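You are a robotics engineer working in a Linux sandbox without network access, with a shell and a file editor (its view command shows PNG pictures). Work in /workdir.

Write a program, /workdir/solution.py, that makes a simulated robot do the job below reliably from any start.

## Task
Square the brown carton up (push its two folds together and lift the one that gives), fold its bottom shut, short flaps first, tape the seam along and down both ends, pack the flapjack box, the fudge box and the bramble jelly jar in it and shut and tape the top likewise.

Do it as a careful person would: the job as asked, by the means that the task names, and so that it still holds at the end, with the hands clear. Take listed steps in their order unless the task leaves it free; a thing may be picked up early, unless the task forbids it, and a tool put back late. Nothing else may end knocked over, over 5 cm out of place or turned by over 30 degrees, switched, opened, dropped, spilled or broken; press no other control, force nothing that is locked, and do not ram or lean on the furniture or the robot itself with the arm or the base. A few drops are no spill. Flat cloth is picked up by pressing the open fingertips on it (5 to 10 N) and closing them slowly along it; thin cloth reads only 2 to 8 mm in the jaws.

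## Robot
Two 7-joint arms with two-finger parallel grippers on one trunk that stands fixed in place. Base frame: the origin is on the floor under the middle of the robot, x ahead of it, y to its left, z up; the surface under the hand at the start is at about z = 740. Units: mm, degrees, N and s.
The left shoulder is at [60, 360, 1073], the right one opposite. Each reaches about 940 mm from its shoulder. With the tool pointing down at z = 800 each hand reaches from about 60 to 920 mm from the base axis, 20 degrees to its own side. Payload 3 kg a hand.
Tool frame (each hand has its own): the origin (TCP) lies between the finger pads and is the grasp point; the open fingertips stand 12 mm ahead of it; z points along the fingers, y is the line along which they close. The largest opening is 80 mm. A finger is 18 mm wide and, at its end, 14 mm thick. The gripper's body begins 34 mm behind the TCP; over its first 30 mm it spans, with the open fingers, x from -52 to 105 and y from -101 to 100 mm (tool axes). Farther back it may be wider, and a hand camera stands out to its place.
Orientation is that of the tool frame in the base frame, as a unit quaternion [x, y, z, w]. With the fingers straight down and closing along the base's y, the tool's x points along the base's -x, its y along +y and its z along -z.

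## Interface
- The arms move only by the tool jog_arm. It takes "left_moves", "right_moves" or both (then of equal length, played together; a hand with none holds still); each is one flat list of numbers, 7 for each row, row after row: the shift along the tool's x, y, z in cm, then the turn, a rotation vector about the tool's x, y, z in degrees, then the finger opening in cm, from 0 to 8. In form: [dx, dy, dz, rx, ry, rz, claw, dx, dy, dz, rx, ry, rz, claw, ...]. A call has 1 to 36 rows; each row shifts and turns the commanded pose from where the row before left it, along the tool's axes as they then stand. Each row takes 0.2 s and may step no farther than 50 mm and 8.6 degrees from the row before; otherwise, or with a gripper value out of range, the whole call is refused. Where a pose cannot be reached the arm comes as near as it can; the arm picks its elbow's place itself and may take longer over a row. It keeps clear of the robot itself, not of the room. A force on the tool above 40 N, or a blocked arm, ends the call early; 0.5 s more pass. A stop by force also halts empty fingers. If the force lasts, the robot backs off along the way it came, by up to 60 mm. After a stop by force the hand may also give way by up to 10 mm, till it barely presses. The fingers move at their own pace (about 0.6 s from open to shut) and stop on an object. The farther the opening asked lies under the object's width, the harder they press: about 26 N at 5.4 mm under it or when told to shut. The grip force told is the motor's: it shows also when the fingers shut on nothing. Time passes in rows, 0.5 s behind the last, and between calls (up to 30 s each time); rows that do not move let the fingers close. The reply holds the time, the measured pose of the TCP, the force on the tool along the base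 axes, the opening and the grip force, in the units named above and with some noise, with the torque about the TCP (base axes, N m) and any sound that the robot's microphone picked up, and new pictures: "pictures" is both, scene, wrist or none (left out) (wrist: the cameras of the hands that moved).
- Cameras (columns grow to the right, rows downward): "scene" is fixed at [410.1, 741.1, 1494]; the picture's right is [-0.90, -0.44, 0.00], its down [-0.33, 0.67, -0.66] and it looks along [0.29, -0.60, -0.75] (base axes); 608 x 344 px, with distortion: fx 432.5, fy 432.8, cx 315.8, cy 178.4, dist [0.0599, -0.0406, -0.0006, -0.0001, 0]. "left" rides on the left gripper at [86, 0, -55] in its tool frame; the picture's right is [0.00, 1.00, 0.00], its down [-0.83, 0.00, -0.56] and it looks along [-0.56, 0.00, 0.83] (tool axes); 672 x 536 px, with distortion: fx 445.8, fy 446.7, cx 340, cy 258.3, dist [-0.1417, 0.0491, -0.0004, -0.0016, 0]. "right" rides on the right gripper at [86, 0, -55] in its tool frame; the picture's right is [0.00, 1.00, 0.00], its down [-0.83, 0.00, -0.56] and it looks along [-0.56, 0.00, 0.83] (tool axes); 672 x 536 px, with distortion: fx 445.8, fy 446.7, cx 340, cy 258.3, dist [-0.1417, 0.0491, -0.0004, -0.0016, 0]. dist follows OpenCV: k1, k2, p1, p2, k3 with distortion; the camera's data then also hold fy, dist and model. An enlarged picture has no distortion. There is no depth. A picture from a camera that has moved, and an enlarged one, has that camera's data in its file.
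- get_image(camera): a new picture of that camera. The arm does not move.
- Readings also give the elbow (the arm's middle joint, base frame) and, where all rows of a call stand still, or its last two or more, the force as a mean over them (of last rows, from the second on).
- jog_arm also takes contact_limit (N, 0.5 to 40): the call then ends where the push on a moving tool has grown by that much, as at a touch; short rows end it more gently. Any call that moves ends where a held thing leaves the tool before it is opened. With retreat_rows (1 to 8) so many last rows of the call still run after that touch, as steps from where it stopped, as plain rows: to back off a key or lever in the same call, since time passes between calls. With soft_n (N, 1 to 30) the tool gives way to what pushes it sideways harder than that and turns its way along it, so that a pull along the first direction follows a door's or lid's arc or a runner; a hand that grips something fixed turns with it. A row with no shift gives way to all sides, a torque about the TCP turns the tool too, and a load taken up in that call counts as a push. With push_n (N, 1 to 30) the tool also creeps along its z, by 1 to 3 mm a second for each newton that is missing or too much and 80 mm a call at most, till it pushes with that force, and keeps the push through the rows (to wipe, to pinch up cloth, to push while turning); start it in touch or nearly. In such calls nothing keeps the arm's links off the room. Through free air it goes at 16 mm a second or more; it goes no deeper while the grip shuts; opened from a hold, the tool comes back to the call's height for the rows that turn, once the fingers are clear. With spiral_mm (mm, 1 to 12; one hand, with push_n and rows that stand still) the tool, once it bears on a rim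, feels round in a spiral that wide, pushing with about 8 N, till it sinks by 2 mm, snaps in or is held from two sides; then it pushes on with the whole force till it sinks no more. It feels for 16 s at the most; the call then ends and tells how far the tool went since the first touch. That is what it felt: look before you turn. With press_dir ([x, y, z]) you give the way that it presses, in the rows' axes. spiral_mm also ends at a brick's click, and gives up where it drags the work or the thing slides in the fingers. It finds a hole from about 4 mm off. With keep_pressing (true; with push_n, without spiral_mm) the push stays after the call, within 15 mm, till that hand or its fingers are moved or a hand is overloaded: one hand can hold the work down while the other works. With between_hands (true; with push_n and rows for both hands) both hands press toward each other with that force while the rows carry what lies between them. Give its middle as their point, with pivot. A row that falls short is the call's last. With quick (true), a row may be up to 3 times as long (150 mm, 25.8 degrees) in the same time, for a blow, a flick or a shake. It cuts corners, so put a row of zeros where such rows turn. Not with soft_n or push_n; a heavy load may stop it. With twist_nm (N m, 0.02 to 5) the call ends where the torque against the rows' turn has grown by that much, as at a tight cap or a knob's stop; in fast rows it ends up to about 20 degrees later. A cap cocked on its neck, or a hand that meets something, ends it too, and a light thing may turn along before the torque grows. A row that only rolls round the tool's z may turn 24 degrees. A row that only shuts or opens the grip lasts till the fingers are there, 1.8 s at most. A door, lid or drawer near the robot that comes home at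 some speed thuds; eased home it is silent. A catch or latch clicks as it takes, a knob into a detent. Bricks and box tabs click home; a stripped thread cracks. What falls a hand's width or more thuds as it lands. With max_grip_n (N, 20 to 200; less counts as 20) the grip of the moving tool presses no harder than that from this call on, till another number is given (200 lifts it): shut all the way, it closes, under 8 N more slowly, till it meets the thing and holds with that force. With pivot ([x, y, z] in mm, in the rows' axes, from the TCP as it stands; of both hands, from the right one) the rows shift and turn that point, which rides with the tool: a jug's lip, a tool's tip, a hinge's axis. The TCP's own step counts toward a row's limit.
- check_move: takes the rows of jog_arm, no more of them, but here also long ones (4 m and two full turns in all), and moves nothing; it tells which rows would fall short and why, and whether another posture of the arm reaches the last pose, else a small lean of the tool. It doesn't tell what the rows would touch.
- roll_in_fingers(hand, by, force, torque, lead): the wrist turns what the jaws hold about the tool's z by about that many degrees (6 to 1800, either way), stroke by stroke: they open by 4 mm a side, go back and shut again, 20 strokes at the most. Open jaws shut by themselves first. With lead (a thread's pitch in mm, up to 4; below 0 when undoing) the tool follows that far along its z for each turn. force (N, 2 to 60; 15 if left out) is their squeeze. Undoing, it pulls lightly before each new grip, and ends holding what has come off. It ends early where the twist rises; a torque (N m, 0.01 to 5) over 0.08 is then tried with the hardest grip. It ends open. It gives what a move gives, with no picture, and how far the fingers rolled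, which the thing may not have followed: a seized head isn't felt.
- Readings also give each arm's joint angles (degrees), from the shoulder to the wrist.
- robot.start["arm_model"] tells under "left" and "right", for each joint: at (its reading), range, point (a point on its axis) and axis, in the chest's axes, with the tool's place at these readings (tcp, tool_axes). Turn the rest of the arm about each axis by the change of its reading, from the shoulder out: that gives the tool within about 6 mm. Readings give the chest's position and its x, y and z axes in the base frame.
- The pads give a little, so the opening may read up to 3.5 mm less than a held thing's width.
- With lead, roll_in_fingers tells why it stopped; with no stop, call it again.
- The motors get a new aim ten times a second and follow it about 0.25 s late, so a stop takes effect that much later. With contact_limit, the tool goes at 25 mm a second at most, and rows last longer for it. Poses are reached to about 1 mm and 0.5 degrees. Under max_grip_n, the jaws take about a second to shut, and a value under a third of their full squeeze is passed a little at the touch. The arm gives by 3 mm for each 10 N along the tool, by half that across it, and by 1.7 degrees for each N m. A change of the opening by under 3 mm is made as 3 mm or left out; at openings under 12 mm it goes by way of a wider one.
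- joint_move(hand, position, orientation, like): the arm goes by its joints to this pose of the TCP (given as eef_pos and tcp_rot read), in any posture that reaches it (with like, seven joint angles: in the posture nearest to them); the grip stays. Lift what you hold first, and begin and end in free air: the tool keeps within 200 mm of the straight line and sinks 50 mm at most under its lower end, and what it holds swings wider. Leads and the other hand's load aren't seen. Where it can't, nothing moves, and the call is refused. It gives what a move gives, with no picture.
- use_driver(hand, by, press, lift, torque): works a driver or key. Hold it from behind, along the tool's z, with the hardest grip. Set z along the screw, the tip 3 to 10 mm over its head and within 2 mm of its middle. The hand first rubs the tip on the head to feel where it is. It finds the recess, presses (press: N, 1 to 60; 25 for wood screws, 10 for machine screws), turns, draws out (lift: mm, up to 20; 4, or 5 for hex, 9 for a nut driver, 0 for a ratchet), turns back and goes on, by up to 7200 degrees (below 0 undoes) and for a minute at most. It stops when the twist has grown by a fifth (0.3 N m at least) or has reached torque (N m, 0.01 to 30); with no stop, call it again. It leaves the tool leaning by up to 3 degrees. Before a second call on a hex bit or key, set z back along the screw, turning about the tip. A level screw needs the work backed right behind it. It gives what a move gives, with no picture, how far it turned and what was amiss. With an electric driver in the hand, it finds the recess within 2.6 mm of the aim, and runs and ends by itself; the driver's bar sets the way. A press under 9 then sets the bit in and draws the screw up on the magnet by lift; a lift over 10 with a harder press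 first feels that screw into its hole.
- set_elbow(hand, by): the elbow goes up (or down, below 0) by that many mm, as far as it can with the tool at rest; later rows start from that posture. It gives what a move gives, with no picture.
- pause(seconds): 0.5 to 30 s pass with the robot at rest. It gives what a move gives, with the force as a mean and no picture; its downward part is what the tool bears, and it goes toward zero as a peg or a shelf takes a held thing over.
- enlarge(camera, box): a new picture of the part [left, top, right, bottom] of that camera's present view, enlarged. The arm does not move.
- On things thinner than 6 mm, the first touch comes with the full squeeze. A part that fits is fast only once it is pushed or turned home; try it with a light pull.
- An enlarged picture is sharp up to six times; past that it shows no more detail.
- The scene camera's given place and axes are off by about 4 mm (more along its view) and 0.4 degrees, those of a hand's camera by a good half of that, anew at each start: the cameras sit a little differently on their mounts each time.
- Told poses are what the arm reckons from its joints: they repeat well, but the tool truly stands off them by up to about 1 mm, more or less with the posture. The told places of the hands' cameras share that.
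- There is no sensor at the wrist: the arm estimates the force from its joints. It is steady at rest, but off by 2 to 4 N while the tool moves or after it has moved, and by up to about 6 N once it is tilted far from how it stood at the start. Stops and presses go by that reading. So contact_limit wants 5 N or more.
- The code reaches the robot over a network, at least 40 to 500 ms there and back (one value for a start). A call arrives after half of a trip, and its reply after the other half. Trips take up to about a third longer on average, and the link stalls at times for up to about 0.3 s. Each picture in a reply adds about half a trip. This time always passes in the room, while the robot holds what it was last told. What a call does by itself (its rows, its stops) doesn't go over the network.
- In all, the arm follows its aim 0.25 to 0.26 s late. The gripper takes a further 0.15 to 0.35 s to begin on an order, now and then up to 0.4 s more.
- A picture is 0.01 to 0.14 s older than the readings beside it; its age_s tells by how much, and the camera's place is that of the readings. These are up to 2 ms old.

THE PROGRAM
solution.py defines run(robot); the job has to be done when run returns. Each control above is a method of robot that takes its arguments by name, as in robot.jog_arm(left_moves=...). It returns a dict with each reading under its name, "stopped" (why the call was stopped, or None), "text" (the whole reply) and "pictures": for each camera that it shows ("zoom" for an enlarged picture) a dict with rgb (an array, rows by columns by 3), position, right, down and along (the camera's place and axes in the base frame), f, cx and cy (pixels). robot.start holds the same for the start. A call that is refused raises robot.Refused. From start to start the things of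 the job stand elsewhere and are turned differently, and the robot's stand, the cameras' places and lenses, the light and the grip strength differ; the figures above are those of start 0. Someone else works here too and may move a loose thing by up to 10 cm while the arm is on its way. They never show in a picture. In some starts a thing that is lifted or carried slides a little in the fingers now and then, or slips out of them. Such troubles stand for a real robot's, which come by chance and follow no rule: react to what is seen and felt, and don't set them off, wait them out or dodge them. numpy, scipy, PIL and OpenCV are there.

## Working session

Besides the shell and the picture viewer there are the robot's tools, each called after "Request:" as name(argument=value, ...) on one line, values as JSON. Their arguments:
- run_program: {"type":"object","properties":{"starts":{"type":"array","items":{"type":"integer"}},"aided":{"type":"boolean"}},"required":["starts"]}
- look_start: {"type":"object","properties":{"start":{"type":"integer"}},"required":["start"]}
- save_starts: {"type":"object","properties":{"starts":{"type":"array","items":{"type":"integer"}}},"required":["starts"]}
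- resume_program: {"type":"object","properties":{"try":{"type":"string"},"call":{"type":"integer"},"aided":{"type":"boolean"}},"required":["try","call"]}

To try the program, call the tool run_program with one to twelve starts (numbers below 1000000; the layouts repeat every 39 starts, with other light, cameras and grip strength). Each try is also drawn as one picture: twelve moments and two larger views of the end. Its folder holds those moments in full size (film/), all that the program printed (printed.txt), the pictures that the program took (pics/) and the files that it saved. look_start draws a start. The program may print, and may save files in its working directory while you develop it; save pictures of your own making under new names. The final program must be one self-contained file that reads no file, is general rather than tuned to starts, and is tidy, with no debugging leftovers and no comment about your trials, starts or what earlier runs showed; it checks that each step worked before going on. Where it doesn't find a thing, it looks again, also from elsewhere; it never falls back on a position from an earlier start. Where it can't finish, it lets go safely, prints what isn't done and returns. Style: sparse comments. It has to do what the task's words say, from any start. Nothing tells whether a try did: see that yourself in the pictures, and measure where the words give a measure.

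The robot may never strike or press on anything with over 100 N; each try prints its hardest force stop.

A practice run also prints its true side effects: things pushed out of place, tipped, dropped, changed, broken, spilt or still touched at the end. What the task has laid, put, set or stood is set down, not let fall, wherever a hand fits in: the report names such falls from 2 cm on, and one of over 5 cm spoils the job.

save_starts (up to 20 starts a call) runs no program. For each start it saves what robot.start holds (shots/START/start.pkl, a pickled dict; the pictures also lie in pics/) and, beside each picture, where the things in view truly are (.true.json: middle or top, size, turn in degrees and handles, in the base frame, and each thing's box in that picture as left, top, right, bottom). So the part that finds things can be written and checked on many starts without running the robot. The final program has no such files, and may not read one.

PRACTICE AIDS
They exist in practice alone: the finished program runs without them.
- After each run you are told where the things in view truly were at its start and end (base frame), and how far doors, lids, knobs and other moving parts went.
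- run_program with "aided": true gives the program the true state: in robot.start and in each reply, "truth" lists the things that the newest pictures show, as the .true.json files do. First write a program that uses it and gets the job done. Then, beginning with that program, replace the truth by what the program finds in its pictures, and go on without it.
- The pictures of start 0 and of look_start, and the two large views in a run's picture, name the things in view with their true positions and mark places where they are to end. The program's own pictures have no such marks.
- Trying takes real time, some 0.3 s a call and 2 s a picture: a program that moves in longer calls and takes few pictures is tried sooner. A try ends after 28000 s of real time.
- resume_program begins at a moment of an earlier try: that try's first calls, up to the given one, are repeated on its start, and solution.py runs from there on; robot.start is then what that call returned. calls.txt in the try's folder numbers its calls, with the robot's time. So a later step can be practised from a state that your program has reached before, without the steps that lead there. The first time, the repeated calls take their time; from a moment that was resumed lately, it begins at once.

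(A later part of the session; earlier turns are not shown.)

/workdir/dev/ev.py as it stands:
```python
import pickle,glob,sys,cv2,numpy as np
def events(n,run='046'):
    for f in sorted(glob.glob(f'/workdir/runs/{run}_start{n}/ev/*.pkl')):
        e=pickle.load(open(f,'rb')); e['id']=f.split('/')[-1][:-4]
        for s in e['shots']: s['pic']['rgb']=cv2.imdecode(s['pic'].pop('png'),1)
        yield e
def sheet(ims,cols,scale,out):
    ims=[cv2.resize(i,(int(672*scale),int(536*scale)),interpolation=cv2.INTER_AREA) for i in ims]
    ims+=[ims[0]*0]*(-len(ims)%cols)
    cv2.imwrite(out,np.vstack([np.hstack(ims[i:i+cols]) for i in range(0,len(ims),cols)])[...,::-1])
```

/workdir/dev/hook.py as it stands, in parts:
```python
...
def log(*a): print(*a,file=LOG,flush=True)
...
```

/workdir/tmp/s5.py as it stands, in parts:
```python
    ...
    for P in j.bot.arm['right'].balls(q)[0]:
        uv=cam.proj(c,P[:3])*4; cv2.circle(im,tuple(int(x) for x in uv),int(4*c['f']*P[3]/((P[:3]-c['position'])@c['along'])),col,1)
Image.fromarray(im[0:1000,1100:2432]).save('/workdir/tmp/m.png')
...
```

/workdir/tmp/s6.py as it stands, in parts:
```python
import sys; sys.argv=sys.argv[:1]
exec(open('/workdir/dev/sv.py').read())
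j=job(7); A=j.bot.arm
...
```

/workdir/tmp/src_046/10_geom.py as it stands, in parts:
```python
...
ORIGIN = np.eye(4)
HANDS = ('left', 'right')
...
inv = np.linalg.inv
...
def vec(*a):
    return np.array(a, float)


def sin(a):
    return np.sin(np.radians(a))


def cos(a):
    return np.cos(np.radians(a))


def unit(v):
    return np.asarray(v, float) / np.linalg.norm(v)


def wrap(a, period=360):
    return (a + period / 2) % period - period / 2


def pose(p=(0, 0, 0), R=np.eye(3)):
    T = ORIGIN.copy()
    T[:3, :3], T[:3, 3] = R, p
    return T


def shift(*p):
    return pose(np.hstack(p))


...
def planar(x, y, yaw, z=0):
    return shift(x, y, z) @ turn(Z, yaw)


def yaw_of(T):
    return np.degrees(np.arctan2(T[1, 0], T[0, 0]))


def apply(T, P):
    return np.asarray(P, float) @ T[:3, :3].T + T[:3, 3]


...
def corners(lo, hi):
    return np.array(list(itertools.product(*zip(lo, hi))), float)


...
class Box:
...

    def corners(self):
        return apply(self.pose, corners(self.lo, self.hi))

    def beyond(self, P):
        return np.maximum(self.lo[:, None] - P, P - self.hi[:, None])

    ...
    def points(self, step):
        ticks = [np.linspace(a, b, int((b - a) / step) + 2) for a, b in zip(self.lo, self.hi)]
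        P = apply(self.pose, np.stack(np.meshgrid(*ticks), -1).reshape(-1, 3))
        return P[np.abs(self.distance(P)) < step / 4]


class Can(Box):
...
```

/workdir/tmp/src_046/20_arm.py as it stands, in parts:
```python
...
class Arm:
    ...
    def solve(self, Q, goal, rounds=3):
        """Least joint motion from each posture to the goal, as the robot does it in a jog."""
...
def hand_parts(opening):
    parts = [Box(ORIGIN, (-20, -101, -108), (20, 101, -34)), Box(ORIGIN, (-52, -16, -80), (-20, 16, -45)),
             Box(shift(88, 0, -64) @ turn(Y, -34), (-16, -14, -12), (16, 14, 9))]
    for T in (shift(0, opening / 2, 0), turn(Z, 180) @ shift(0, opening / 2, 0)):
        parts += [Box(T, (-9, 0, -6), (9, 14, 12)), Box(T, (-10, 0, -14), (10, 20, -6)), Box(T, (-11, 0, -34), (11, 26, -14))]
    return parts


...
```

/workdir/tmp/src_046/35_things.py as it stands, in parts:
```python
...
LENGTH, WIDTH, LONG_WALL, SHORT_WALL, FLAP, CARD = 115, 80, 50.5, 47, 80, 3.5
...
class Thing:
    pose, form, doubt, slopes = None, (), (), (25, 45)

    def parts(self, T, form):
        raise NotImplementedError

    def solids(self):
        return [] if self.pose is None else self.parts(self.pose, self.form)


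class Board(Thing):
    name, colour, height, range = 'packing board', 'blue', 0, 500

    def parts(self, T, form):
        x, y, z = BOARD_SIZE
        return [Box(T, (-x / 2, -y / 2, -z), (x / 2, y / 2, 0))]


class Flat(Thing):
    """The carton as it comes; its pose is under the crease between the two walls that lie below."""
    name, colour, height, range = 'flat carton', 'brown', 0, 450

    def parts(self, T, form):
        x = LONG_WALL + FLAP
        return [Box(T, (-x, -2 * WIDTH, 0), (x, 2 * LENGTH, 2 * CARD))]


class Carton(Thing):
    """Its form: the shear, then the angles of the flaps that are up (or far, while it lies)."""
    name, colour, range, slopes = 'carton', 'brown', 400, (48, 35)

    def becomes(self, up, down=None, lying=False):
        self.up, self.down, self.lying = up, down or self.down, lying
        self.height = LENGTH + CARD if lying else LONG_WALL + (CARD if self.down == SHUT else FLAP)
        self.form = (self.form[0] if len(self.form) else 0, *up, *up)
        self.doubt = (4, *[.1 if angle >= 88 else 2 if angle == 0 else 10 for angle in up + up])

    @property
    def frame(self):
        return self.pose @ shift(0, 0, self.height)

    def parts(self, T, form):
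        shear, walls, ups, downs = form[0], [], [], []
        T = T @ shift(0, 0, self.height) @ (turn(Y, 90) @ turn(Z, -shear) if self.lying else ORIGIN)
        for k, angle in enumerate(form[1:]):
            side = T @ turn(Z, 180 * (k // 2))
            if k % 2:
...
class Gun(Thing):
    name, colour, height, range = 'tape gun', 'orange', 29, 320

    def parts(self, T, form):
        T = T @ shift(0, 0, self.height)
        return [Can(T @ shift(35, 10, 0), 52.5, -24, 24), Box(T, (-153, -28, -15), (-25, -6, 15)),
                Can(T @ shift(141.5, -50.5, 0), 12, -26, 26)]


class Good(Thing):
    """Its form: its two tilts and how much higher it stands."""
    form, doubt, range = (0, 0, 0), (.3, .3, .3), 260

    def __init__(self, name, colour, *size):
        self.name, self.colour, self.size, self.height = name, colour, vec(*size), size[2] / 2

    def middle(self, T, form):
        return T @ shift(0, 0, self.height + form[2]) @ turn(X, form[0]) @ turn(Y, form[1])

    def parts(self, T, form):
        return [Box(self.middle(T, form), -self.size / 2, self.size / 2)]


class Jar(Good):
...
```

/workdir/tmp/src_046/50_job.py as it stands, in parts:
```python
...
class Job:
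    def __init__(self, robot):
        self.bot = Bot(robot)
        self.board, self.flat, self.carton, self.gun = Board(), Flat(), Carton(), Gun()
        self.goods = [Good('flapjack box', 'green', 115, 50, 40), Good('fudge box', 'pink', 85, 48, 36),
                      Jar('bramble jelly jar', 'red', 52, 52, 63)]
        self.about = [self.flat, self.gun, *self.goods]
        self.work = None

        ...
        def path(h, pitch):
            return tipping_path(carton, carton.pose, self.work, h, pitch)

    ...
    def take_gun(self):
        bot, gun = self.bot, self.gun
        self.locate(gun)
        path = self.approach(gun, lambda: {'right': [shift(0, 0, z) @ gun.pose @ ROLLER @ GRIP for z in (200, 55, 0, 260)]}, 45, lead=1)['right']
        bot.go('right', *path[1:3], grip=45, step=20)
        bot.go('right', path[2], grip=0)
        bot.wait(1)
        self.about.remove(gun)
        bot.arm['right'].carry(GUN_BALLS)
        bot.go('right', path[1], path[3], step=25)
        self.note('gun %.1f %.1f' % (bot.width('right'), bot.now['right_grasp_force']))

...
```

View /workdir/tmp/m.png

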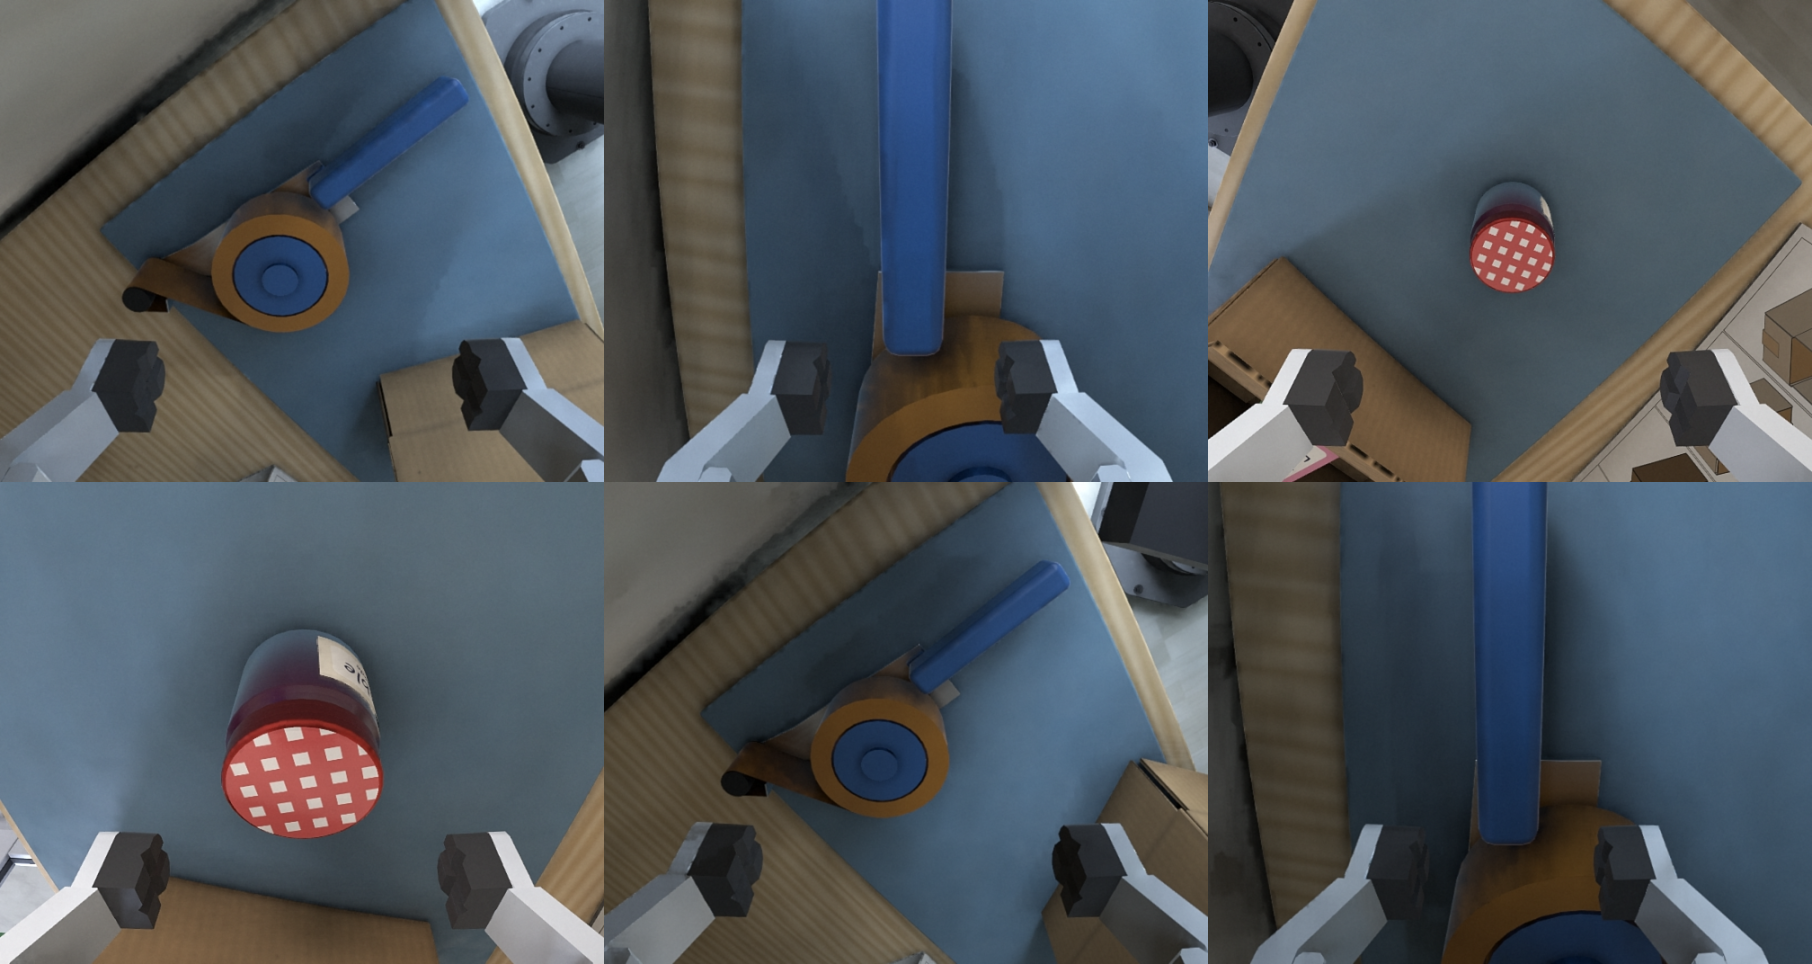

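```bash
cd /workdir; python3 - <<'E'
import sys; sys.path.insert(0,'dev')
from ev import *
def ch(im,x,y): v=im[y-3:y+4,x-3:x+4].reshape(-1,3).astype(float).mean(0)+4; return (round(np.log(v[0]/v[1]),2),round(np.log(v[2]/v[1]),2),int(v[1]))
for n,i,pts in ((0,'075',dict(board=(500,270),handle=(440,150),hub=(290,290),ring=(310,360),side=(310,225),wall=(100,60),wood=(100,450),tape=(210,320))),(0,'078',dict(board=(550,150),handle=(345,150),hub=(400,500))),
  (31,'101',dict(board=(520,250),handle=(440,140),hub=(280,290),ring=(310,360),wall=(100,60),shade=(250,200))),(31,'104',dict(board=(550,150),handle=(335,150),hub=(380,510))),
  (28,'202',dict(board=(100,100),rim=(330,255),body=(310,200),label=(370,190),lid=(340,385))),(0,'117',dict(wall=(100,150),tape=(450,250),card=(580,350))),(0,'156',dict(green=(265,300),label=(300,200),board=(550,250)))):
    e=[e for e in events(n) if e['id']==i][0]; im=e['shots'][0]['pic']['rgb']
    print(n,i,{k:ch(im,*p) for k,p in pts.items()})
E
cat > src/40_vision.py <<'E'

# Sight. A colour is the logarithm of red and of blue over green.
COLOURS = {'blue': [(-.22, .16)], 'navy': [(-.55, .45)], 'pale': [(-.04, .03), (.05, -.08)], 'brown': [(.19, -.27)],
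           'orange': [(.42, -.62)], 'green': [(-.42, -.27)], 'pink': [(.35, .16)], 'red': [(.7, -.03), (.42, -.03)]}
BORDER, SHRINK = 24, 4


class Camera:
    """What is learnt about a camera: its colour cast, and its shift and turn on its mount."""

    def __init__(self):
        self.cast, self.slip = np.zeros(2, np.float32), np.zeros(6)


class View:
    def __init__(self, picture, camera, hidden):
        height, width = picture['rgb'].shape[:2]
        K = np.array([[picture['f'], 0, picture['cx']], [0, picture.get('fy', picture['f']), picture['cy']], [0, 0, 1]])
        self.camera, self.size = camera, (width + 2 * BORDER, height + 2 * BORDER)
        self.focus, self.centre = K.diagonal()[:2], K[:2, 2] + BORDER
        self.pose = pose(picture['position'], np.column_stack([picture[axis] for axis in ('right', 'down', 'along')]))
        maps = cv2.initUndistortRectifyMap(K, vec(*picture.get('dist', [0] * 5)), None, K + BORDER * np.outer(X + Y, Z), self.size, cv2.CV_32FC1)
        rgb = cv2.GaussianBlur(cv2.remap(picture['rgb'].astype(np.float32), *maps, cv2.INTER_LINEAR), (0, 0), 1) + 4
        self.chroma = np.log(rgb[..., ::2] / rgb[..., 1:2])
        clear = ((np.abs(maps[0] - width / 2) < width / 2 - 4) & (np.abs(maps[1] - height / 2) < height / 2 - 4)).astype(np.uint8)
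        self.clear = clear & ~cv2.dilate(self.shadow(hidden), np.ones((13, 13), np.uint8))
        self.weight = self.clear * np.clip(rgb.max(2) / 20 - .5, 0, 1)

    def project(self, P, slip=None):
        """The pixels and the depths of the points."""
        slip = self.camera.slip if slip is None else slip
        T = self.pose @ pose(slip[:3], cv2.Rodrigues(np.radians(slip[3:]))[0])
        P = (P - T[:3, 3]) @ T[:3, :3]
        return P[..., :2] / np.maximum(P[..., 2:], 1) * self.focus + self.centre, P[..., 2]

    def hulls(self, clouds):
        """For each cloud of points its number, the numbers of the points round its outline, and their pixels."""
        for k, (pixels, depth) in enumerate(zip(*self.project(clouds))):
            ahead = np.flatnonzero(depth > 15)
            if len(ahead) > 2:
                ring = ahead[cv2.convexHull(pixels[ahead].astype(np.float32), returnPoints=False)[:, 0]]
                yield k, ring, pixels[ring]

    def shadow(self, solids):
        mask = np.zeros(self.size[::-1], np.uint8)
        for _, _, hull in self.hulls(wires(solids)):
            cv2.fillConvexPoly(mask, np.int32(16 * hull), 1, shift=4)
        return mask

    def evidence(self, colours, neutral=()):
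        """1 where one of the colours shows, -1 where another does, 0 where a neutral one or nothing does."""
        red, blue = cv2.split(self.chroma - self.camera.cast)

        def nearest(names):
            return np.sqrt(np.min([(red - r) ** 2 + (blue - b) ** 2 for name in names for r, b in COLOURS[name]], 0))

        own, other = nearest(colours), nearest(set(COLOURS) - {*colours, *neutral})
        between = nearest(neutral) if neutral else np.inf
        lead = np.maximum(np.minimum(other, between) - own, 0) - np.maximum(np.minimum(own, between) - other, 0)
        return np.float32(np.clip(lead / .08, -1, 1) * self.weight)


def wires(solids):
    return np.array([solid.wire() for solid in solids])


class Finder:
    """Finds one thing in some views."""

    def __init__(self, thing, views):
        self.thing, self.views = thing, views
        self.maps = [view.evidence(thing.colours, thing.neutral) for view in views]
        self.small = [cv2.resize(m, None, fx=1 / SHRINK, fy=1 / SHRINK, interpolation=cv2.INTER_AREA) for m in self.maps]

    def score(self, clouds, rim):
        """How much more of the thing's colour shows within the outline than in a rim round it."""
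        total = 0
        for view, small in zip(self.views, self.small):
            hulls = [np.int32(16 * (hull + .5) / SHRINK - 8) for _, _, hull in view.hulls(clouds)]
            canvas = np.zeros_like(small)
            cv2.polylines(canvas, hulls, True, -1, rim, shift=4)
            for hull in hulls:
                cv2.fillConvexPoly(canvas, hull, 1, shift=4)
            total += np.vdot(canvas, small)
        return total

    def search(self, seeds, form, step, tries=3):
        """Climbs from the best of the seeds to the best pose. Gives its score and the pose."""
        clouds, found = wires(self.thing.marks(ORIGIN, form)), []
        moves = [(cos(a), sin(a), 0) for a in range(0, 360, 60)] + [(0, 0, 1), (0, 0, -1)]

        def rated(T):
            return self.score(apply(T, clouds), self.thing.rim), T

        for best in sorted(map(rated, seeds), key=lambda r: -r[0])[:tries]:
            stride = step / 2
            for _ in range(40):
                near = max((rated(best[1] @ planar(*stride * vec(x, y, a * 50 / np.abs(clouds).max()))) for x, y, a in moves), key=lambda r: r[0])
                best, stride = (near, stride) if near[0] > best[0] else (best, stride / 2)
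                if stride < 2:
                    break
            found.append(best)
        return max(found, key=lambda r: r[0])

    def edges(self, T, form, reach):
        """For each view: points of the outline (as mixtures of wire points), and the edges that show across it there."""
        marks, across = self.thing.marks(T, form), np.arange(-reach - 4, reach + 5)
        clouds = wires(marks)
        for view, evidence in zip(self.views, self.maps):
            rows = [(k, i, j, t, *unit((b - a)[::-1] * (1, -1))) for k, ring, hull in view.hulls(clouds)
                    for i, j, a, b in zip(ring, np.roll(ring, -1), hull, np.roll(hull, -1, 0))
                    for n in [round(np.linalg.norm(clouds[k, i] - clouds[k, j]) / 4)] for t in (np.arange(n) + .5) / max(n, 1)]
            rows = np.reshape(rows, (-1, 6))
            pixels, depth = view.project(mixed(clouds, rows))
            lines = np.float32(pixels[:, None] + across[:, None] * rows[:, None, 4:])

            def along(image):
                return cv2.remap(image, lines, None, cv2.INTER_LINEAR)

            shown = along(view.clear).all(1) & (along(view.shadow(marks))[:, reach + 6] == 0) if len(rows) else []
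            if not np.any(shown):
                continue
            rows, pixels, depth, lines = rows[shown], pixels[shown], depth[shown], lines[shown]
            runs, chroma = cv2.blur(along(evidence), (3, 1)), along(view.chroma)
            inside, outside = runs[:, 1:-7], runs[:, 7:-1]
            change = np.linalg.norm(chroma[:, 2:] - chroma[:, :-2], axis=2)
            strength = change[:, 3:-3] * (inside - outside) * (outside < -.3) * (inside > -.1)
            n, k = np.arange(len(rows)), strength.argmax(1)
            a, b, c = (change[n, k + d] for d in (2, 3, 4))
            offset = k - reach + np.clip((c - a) / np.maximum(2 * (2 * b - a - c), 1e-6), -1, 1)
            seen = strength[n, k] > .07
            yield Edges(view, rows[seen], (pixels + offset[:, None] * rows[:, 4:])[seen], depth[seen] / view.focus[0], len(rows))


Edges = collections.namedtuple('Edges', 'view rows pixels scale sought')
Fit = collections.namedtuple('Fit', 'pose form spread share count')


def mixed(clouds, rows):
    k, i, j = rows[:, :3].T.astype(int)
    return clouds[k, i] + rows[:, 3:4] * (clouds[k, j] - clouds[k, i])


def fit(guesses, leeway=30, cameras=(), reaches=(12, 7, 4, 3)):
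    """Lays the things' outlines on the edges that show, from a guess (finder, pose, form, doubt) for each;
    the slips of the cameras that are given are found along with them."""
    priors = [vec(leeway, leeway, leeway / 2, *doubt) for *_, doubt in guesses] + [vec(1.5, 1.5, 1.5, .17, .17, .17)] * len(cameras)
    cuts, prior = np.cumsum([len(p) for p in priors])[:-1], np.concatenate(priors)

    def states(x):
        return [(T @ planar(*p[:3]), np.add(form, p[3:])) for (_, T, form, _), p in zip(guesses, np.split(x * prior, cuts))]

    def misses(x):
        slips, out = dict(zip(cameras, np.split(x * prior, cuts)[len(guesses):])), []
        for (finder, *_), state, group in zip(guesses, states(x), edges):
            clouds = wires(finder.thing.marks(*state))
            out.append(np.concatenate([[]] + [
                ((e.view.project(mixed(clouds, e.rows), slips.get(e.view.camera))[0] - e.pixels) * e.rows[:, 4:]).sum(1) * e.scale for e in group]))
        return out

    x = np.zeros(len(prior))
    for reach in reaches:
        edges = [list(finder.edges(*state, reach)) for (finder, *_), state in zip(guesses, states(x))]
        r, first = np.concatenate(misses(x)), x
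        J = np.column_stack([np.concatenate(misses(x + 1e-3 * e)) - r for e in np.eye(len(x))]) / 1e-3
        for _ in range(8):
            weights = 1 / (1 + ((r + J @ (x - first)) / (.3 * reach)) ** 2) / EDGE_DOUBT ** 2
            H = J.T @ (weights[:, None] * J) + np.eye(len(x))
            x = np.linalg.solve(H, J.T @ (weights * (J @ first - r)))
        for camera, slip in zip(cameras, np.split(x * prior, cuts)[len(guesses):]):
            camera.slip = slip
    spreads = np.split(np.sqrt(inv(H).diagonal()) * prior, cuts)
    return [Fit(*state, spread[:2].max(), (np.abs(r) < 1.5).sum() / max(1, sum(e.sought for e in group)), (np.abs(r) < 1.5).sum())
            for state, spread, r, group in zip(states(x), spreads, misses(x), edges)]


EDGE_DOUBT = 3
E
python3 - <<'E'
import re
p='/workdir/src/10_geom.py'; s=open(p).read()
s=s.replace('''    def beyond(self, P):
        return np.maximum(self.lo[:, None]''','''    def wire(self):
        """Points along the edges."""
        P = self.corners()
        return np.linspace(P[[0, 0, 0, 3, 3, 3, 5, 5, 5, 6, 6, 6]], P[[1, 2, 4, 1, 2, 7, 1, 4, 7, 2, 4, 7]], 7).reshape(-1, 3)

    def beyond(self, P):
        return np.maximum(self.lo[:, None]''')
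s=s.replace('''    def corners(self):
        r = self.hi[0]
        return apply(self.pose, [(r * cos(a), r * sin(a), z) for z in (self.lo[2], self.hi[2]) for a in range(0, 360, 12)])
''','''    def wire(self):
        a, r = np.arange(84) * 360 / 42, self.hi[0]
        return apply(self.pose, np.c_[r * cos(a), r * sin(a), np.repeat([self.lo[2], self.hi[2]], 42)])
''')
open(p,'w').write(s)
p='/workdir/src/35_things.py'; s=open(p).read()
s=s.replace('''    pose, form, doubt, slopes = None, (), (), (25, 45)

    def parts(self, T, form):
        raise NotImplementedError
''','''    pose, form, doubt, slopes, neutral, rim = None, (), (), (25, 45), (), 4

    def parts(self, T, form):
        raise NotImplementedError

    def marks(self, T, form):
        """The parts that show in the thing's colours."""
        return self.parts(T, form)
''')
s=s.replace("name, colour, height, range = 'packing board', 'blue', 0, 500","name, colours, neutral, height, range, rim = 'packing board', ['blue'], ['navy'], 0, 500, 12")
s=s.replace("name, colour, height, range = 'flat carton', 'brown', 0, 450","name, colours, height, range, rim = 'flat carton', ['brown', 'orange'], 0, 450, 24")
s=s.replace("return [Box(T, (-x, -2 * WIDTH, 0), (x, 2 * LENGTH, 2 * CARD))]","return [Box(T, (-x, 3 - 2 * WIDTH, 0), (x, 2 * LENGTH - 3, 2 * CARD)),\n                Box(T, (-LONG_WALL, -2 * WIDTH, 0), (LONG_WALL, 2 * LENGTH, 2 * CARD))]")
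s=s.replace("name, colour, range, slopes = 'carton', 'brown', 400, (48, 35)","name, colours, range, slopes, rim = 'carton', ['brown', 'orange'], 400, (48, 35), 12")
s=s.replace("name, colour, height, range = 'tape gun', 'orange', 29, 320","name, colours, height, range = 'tape gun', ['navy'], 29, 320")
s=s.replace('''                Can(T @ shift(141.5, -50.5, 0), 12, -26, 26)]
''','''                Can(T @ shift(141.5, -50.5, 0), 12, -26, 26)]

    def marks(self, T, form):
        return [Can(T @ shift(35, 10, self.height), 37, 25, 26), self.parts(T, form)[1]]
''')
s=s.replace("form, doubt, range = (0, 0, 0), (.3, .3, .3), 260","form, doubt, range, neutral = (0, 0, 0), (.3, .3, .3), 260, ['pale']")
s=s.replace("self.name, self.colour, self.size, self.height = name, colour,","self.name, self.colours, self.size, self.height = name, [colour],")
s=s.replace('''    @property
    def lying''','''    def marks(self, T, form):
        return [Can(self.middle(T, form), 25, self.height - 11, self.height)]

    @property
    def lying''')
open(p,'w').write(s)
E
grep -n "corners()" src/*.py; grep -n "\.colour\b" src/*.py
```

```text
0 075 {'board': (np.float64(-0.29), np.float64(0.22), 103), 'handle': (np.float64(-0.48), np.float64(0.47), 75), 'hub': (np.float64(-0.45), np.float64(0.45), 58), 'ring': (np.float64(0.32), np.float64(-0.56), 75), 'side': (np.float64(0.14), np.float64(-0.11), 51), 'wall': (np.float64(0.0), np.float64(-0.06), 117), 'wood': (np.float64(-0.07), np.float64(0.09), 141), 'tape': (np.float64(0.27), np.float64(-0.36), 41)}
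0 078 {'board': (np.float64(-0.29), np.float64(0.23), 112), 'handle': (np.float64(-0.54), np.float64(0.52), 81), 'hub': (np.float64(-0.48), np.float64(0.46), 60)}
31 101 {'board': (np.float64(-0.27), np.float64(0.2), 121), 'handle': (np.float64(-0.47), np.float64(0.46), 63), 'hub': (np.float64(-0.47), np.float64(0.43), 51), 'ring': (np.float64(0.35), np.float64(-0.63), 63), 'wall': (np.float64(-0.0), np.float64(-0.05), 100), 'shade': (np.float64(-0.2), np.float64(0.12), 41)}
31 104 {'board': (np.float64(-0.28), np.float64(0.21), 112), 'handle': (np.float64(-0.52), np.float64(0.48), 68), 'hub': (np.float64(-0.47), np.float64(0.43), 38)}
28 202 {'board': (np.float64(-0.2), np.float64(0.14), 122), 'rim': (np.float64(0.93), np.float64(0.04), 28), 'body': (np.float64(0.06), np.float64(0.2), 63), 'label': (np.float64(0.04), np.float64(-0.06), 188), 'lid': (np.float64(0.82), np.float64(-0.07), 71)}
0 117 {'wall': (np.float64(0.01), np.float64(-0.06), 133), 'tape': (np.float64(0.12), np.float64(-0.25), 84), 'card': (np.float64(0.13), np.float64(-0.24), 77)}
0 156 {'green': (np.float64(-0.47), np.float64(-0.26), 92), 'label': (np.float64(-0.04), np.float64(-0.01), 141), 'board': (np.float64(-0.27), np.float64(0.18), 80)}
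src/10_geom.py:125:        P = self.corners()
src/50_job.py:513:        board, sample = self.board.pose, type(good)(good.name, good.colour, *good.size)
```

```bash
cd /workdir; sed -i "s/'navy': \[(-.55, .45)\]/'navy': [(-.44, .41)]/; s/'orange': \[(.42, -.62)\]/'orange': [(.38, -.62)]/; s/'red': \[(.7, -.03), (.42, -.03)\]/'red': [(.8, -.03), (.45, -.03)]/" src/40_vision.py
sed -i 's/good.name, good.colour, /good.name, good.colours[0], /' src/50_job.py
cat > dev/vt.py <<'E'
import sys,time,os; sys.path.insert(0,'/workdir/dev')
from ev import *
for f in sorted(glob.glob('/workdir/src/*.py')): exec(compile(open(f).read(),f,'exec'))
np.set_printoptions(precision=1, suppress=True, linewidth=200)
def make(name,state):
    th={'flat carton':Flat,'carton':Carton,'tape gun':Gun,'packing board':Board,'flapjack box':lambda:Good('flapjack box','green',115,50,40),'fudge box':lambda:Good('fudge box','pink',85,48,36),'bramble jelly jar':lambda:Jar('bramble jelly jar','red',52,52,63)}[name]()
    th.__dict__.update(state); return th
def fingers(T,w): return [Box(T@p.pose,p.lo,p.hi) for p in hand_parts(w)[3:]]
def views(e,cams): return [View(s['pic'],cams[s['cam']],fingers(s['T'][s['cam']],s['w'][s['cam']])) for s in e['shots'] if not(s['loaded'] and s['cam']=='right')]
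def draw(f,T,form,reach=3,ev=False):
    out=[]; E={e.view:e for e in f.edges(T,form,reach)}
    for v,m in zip(f.views,f.maps):
        g=np.clip(128+300*v.chroma,0,255); im=np.dstack([g[...,0],0*g[...,0]+128,g[...,1]]).astype(np.uint8)
        if ev: im=np.repeat((128+90*m).astype(np.uint8)[...,None],3,2)
        im=np.ascontiguousarray(im*v.clear[...,None])
        for _,_,h in v.hulls(wires(f.thing.marks(T,form))): cv2.polylines(im,[np.int32(16*h)],True,(255,255,0),1,cv2.LINE_AA,4)
        if v in E:
            for p in E[v].pixels: cv2.circle(im,np.int32(16*p),28,(255,0,0),-1,cv2.LINE_AA,4)
        out.append(im)
    return out
def err(T,Tt,period=360): D=inv(Tt)@T; return vec(D[0,3],D[1,3],wrap(yaw_of(D),period))
E
cat > tmp/t1.py <<'E'
exec(open('/workdir/dev/vt.py').read())
ims=[]
for n in map(int,sys.argv[1:]):
    cams={h:Camera() for h in HANDS}
    for e in events(n):
        th=make(e['name'],e['state']); T,form=e['truth']; t=time.time(); V=views(e,cams); f=Finder(th,V); t1=time.time()
        r,=fit([(f,T,form,th.doubt)])
        print(n,e['id'],e['kind'][0],e['name'][:5],err(r.pose,T),r.form,'sp %.1f sh %.2f n %d'%r[2:],'%.1f %.1f'%(t1-t,time.time()-t1))
        for im in draw(f,r.pose,r.form,ev=True): cv2.putText(im,e['id'],(5,40),0,1.3,(255,255,0),3); ims.append(im)
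sheet(ims[:30],6,.45,'tmp/m.png'); sheet(ims[30:60],6,.45,'tmp/m2.png')
E
OMP_NUM_THREADS=1 timeout 300 python3 tmp/t1.py 0
```

```text
0 004 l flat  [-2.8 -3.  -0.3] [] sp 0.3 sh 0.46 n 297 0.1 0.1
0 008 l flat  [-1.  -4.7  0.6] [] sp 0.4 sh 0.43 n 272 0.1 0.1
0 012 c flat  [ 0.2 -1.1  0.3] [] sp 0.5 sh 0.42 n 109 0.1 0.0
0 023 l carto [-2.8 -3.1  0.1] [ 4.3 -0.4  0.   1.5  2.7] sp 0.5 sh 0.41 n 303 0.1 0.2
0 027 c carto [0.1 0.9 0.1] [ 4.5 -0.4  0.   1.6  0.7] sp 1.0 sh 0.58 n 221 0.1 0.1
0 036 l carto [-0.5 -3.  -0.1] [ 1.2  0.  -0.2 -2.4  3. ] sp 0.5 sh 0.43 n 328 0.1 0.1
0 040 c carto [-0.8 -1.2 -0.9] [ 1.5 -0.4 -0.3 -1.5 -0. ] sp 0.7 sh 0.34 n 227 0.1 0.1
0 048 l carto [-1.2 -3.7 -0.6] [  2.4 -61.5   0.5 -56.1   2.3] sp 0.4 sh 0.33 n 342 0.1 0.1
0 052 c carto [-1.6  1.   0.4] [  1.1 -59.9  -0.9 -60.    0. ] sp 0.3 sh 0.44 n 349 0.1 0.1
0 060 c carto [-2.6 -2.  -0.1] [  0.1 -60.   63.9 -58.7  63.8] sp 1.0 sh 0.18 n 105 0.1 0.1
0 073 l carto [-0.4 -4.1 -0. ] [ 0.1 46.1 88.  45.2 88. ] sp 0.5 sh 0.35 n 263 0.1 0.1
0 075 l tape  [-1.2 -1.8 -0.5] [] sp 0.7 sh 0.58 n 76 0.0 0.0
0 078 c tape  [-2.1  0.6 -0.1] [] sp 1.4 sh 0.94 n 66 0.0 0.0
0 086 c carto [ 0.2 -1.2 -0.6] [-0.9 42.4 88.  43.8 88. ] sp 3.4 sh 0.42 n 149 0.0 0.1
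0 113 l carto [-0.  -4.4 -0.4] [-0.2 90.  90.  90.  90. ] sp 0.4 sh 0.31 n 271 0.1 0.1
0 117 c carto [ 0.8 -0.9 -0.3] [ 1. 90. 90. 90. 90.] sp 0.6 sh 0.35 n 134 0.1 0.1
0 126 l carto [-1.3 -2.9  0.5] [-0.3 90.  90.  90.  90. ] sp 0.5 sh 0.32 n 244 0.1 0.2
0 130 c carto [-0.8  1.8  2.5] [-0.9 90.  90.  90.  90. ] sp 1.1 sh 0.53 n 122 0.1 0.1
0 139 l carto [-1.8 -2.  -0.4] [ 0.5 -0.   1.1  1.7  1.6] sp 0.5 sh 0.34 n 207 0.1 0.1
0 143 c carto [-1.2 -0.6 -1. ] [0.5 0.9 0.5 1.6 2.5] sp 0.9 sh 0.34 n 156 0.1 0.1
0 151 l carto [-2.2 -3.2 -0.9] [  1.6 -58.9  -0.1 -57.    2.2] sp 0.8 sh 0.23 n 168 0.1 0.1
0 153 l flapj [ 2.3  1.3 -0.2] [-0. -0. -0.] sp 0.7 sh 0.54 n 56 0.0 0.0
0 156 c flapj [ 1.7 -0.9  0. ] [-0.  0. -0.] sp 1.1 sh 0.55 n 45 0.0 0.0
0 168 l fudge [-1.3 -2.5  0. ] [ 0. -0.  0.] sp 0.6 sh 0.94 n 81 0.0 0.0
0 171 c fudge [-1.5  0.7 -0.3] [ 0. -0.  0.] sp 0.6 sh 0.66 n 58 0.0 0.0
0 183 l bramb [ 0.3 -4.9  1.2] [ 0.  0. -0.] sp 1.0 sh 0.58 n 28 0.0 0.0
0 186 c bramb [-1.2 -2.  -0.3] [ 0.  0. -0.] sp 1.0 sh 0.85 n 41 0.0 0.0
0 200 c carto [-0.8 -5.3  2.1] [ -2.7 -60.1  -0.4 -64.3  -0. ] sp 3.0 sh 0.49 n 144 0.1 0.1
0 208 c carto [-4.3 -2.1  0. ] [ -0.1 -59.3  66.4 -59.2  64. ] sp 6.7 sh 0.27 n 95 0.1 0.1
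0 221 l carto [-2.  -2.4 -0.6] [ 1.  45.  88.  45.5 88. ] sp 0.6 sh 0.26 n 174 0.1 0.1
0 223 l tape  [-1.  -2.3 -0.3] [] sp 0.7 sh 0.63 n 83 0.0 0.0
0 226 c tape  [-2.   0.5  0.1] [] sp 1.4 sh 0.94 n 68 0.0 0.0
0 234 c carto [-5.8 -2.8 -0.6] [ 0.8 40.1 88.  45.9 88. ] sp 2.1 sh 0.36 n 108 0.0 0.1
0 261 l carto [-2.1 -3.1 -0.3] [ 1.5 90.  90.  90.  90. ] sp 0.5 sh 0.36 n 262 0.1 0.1
```

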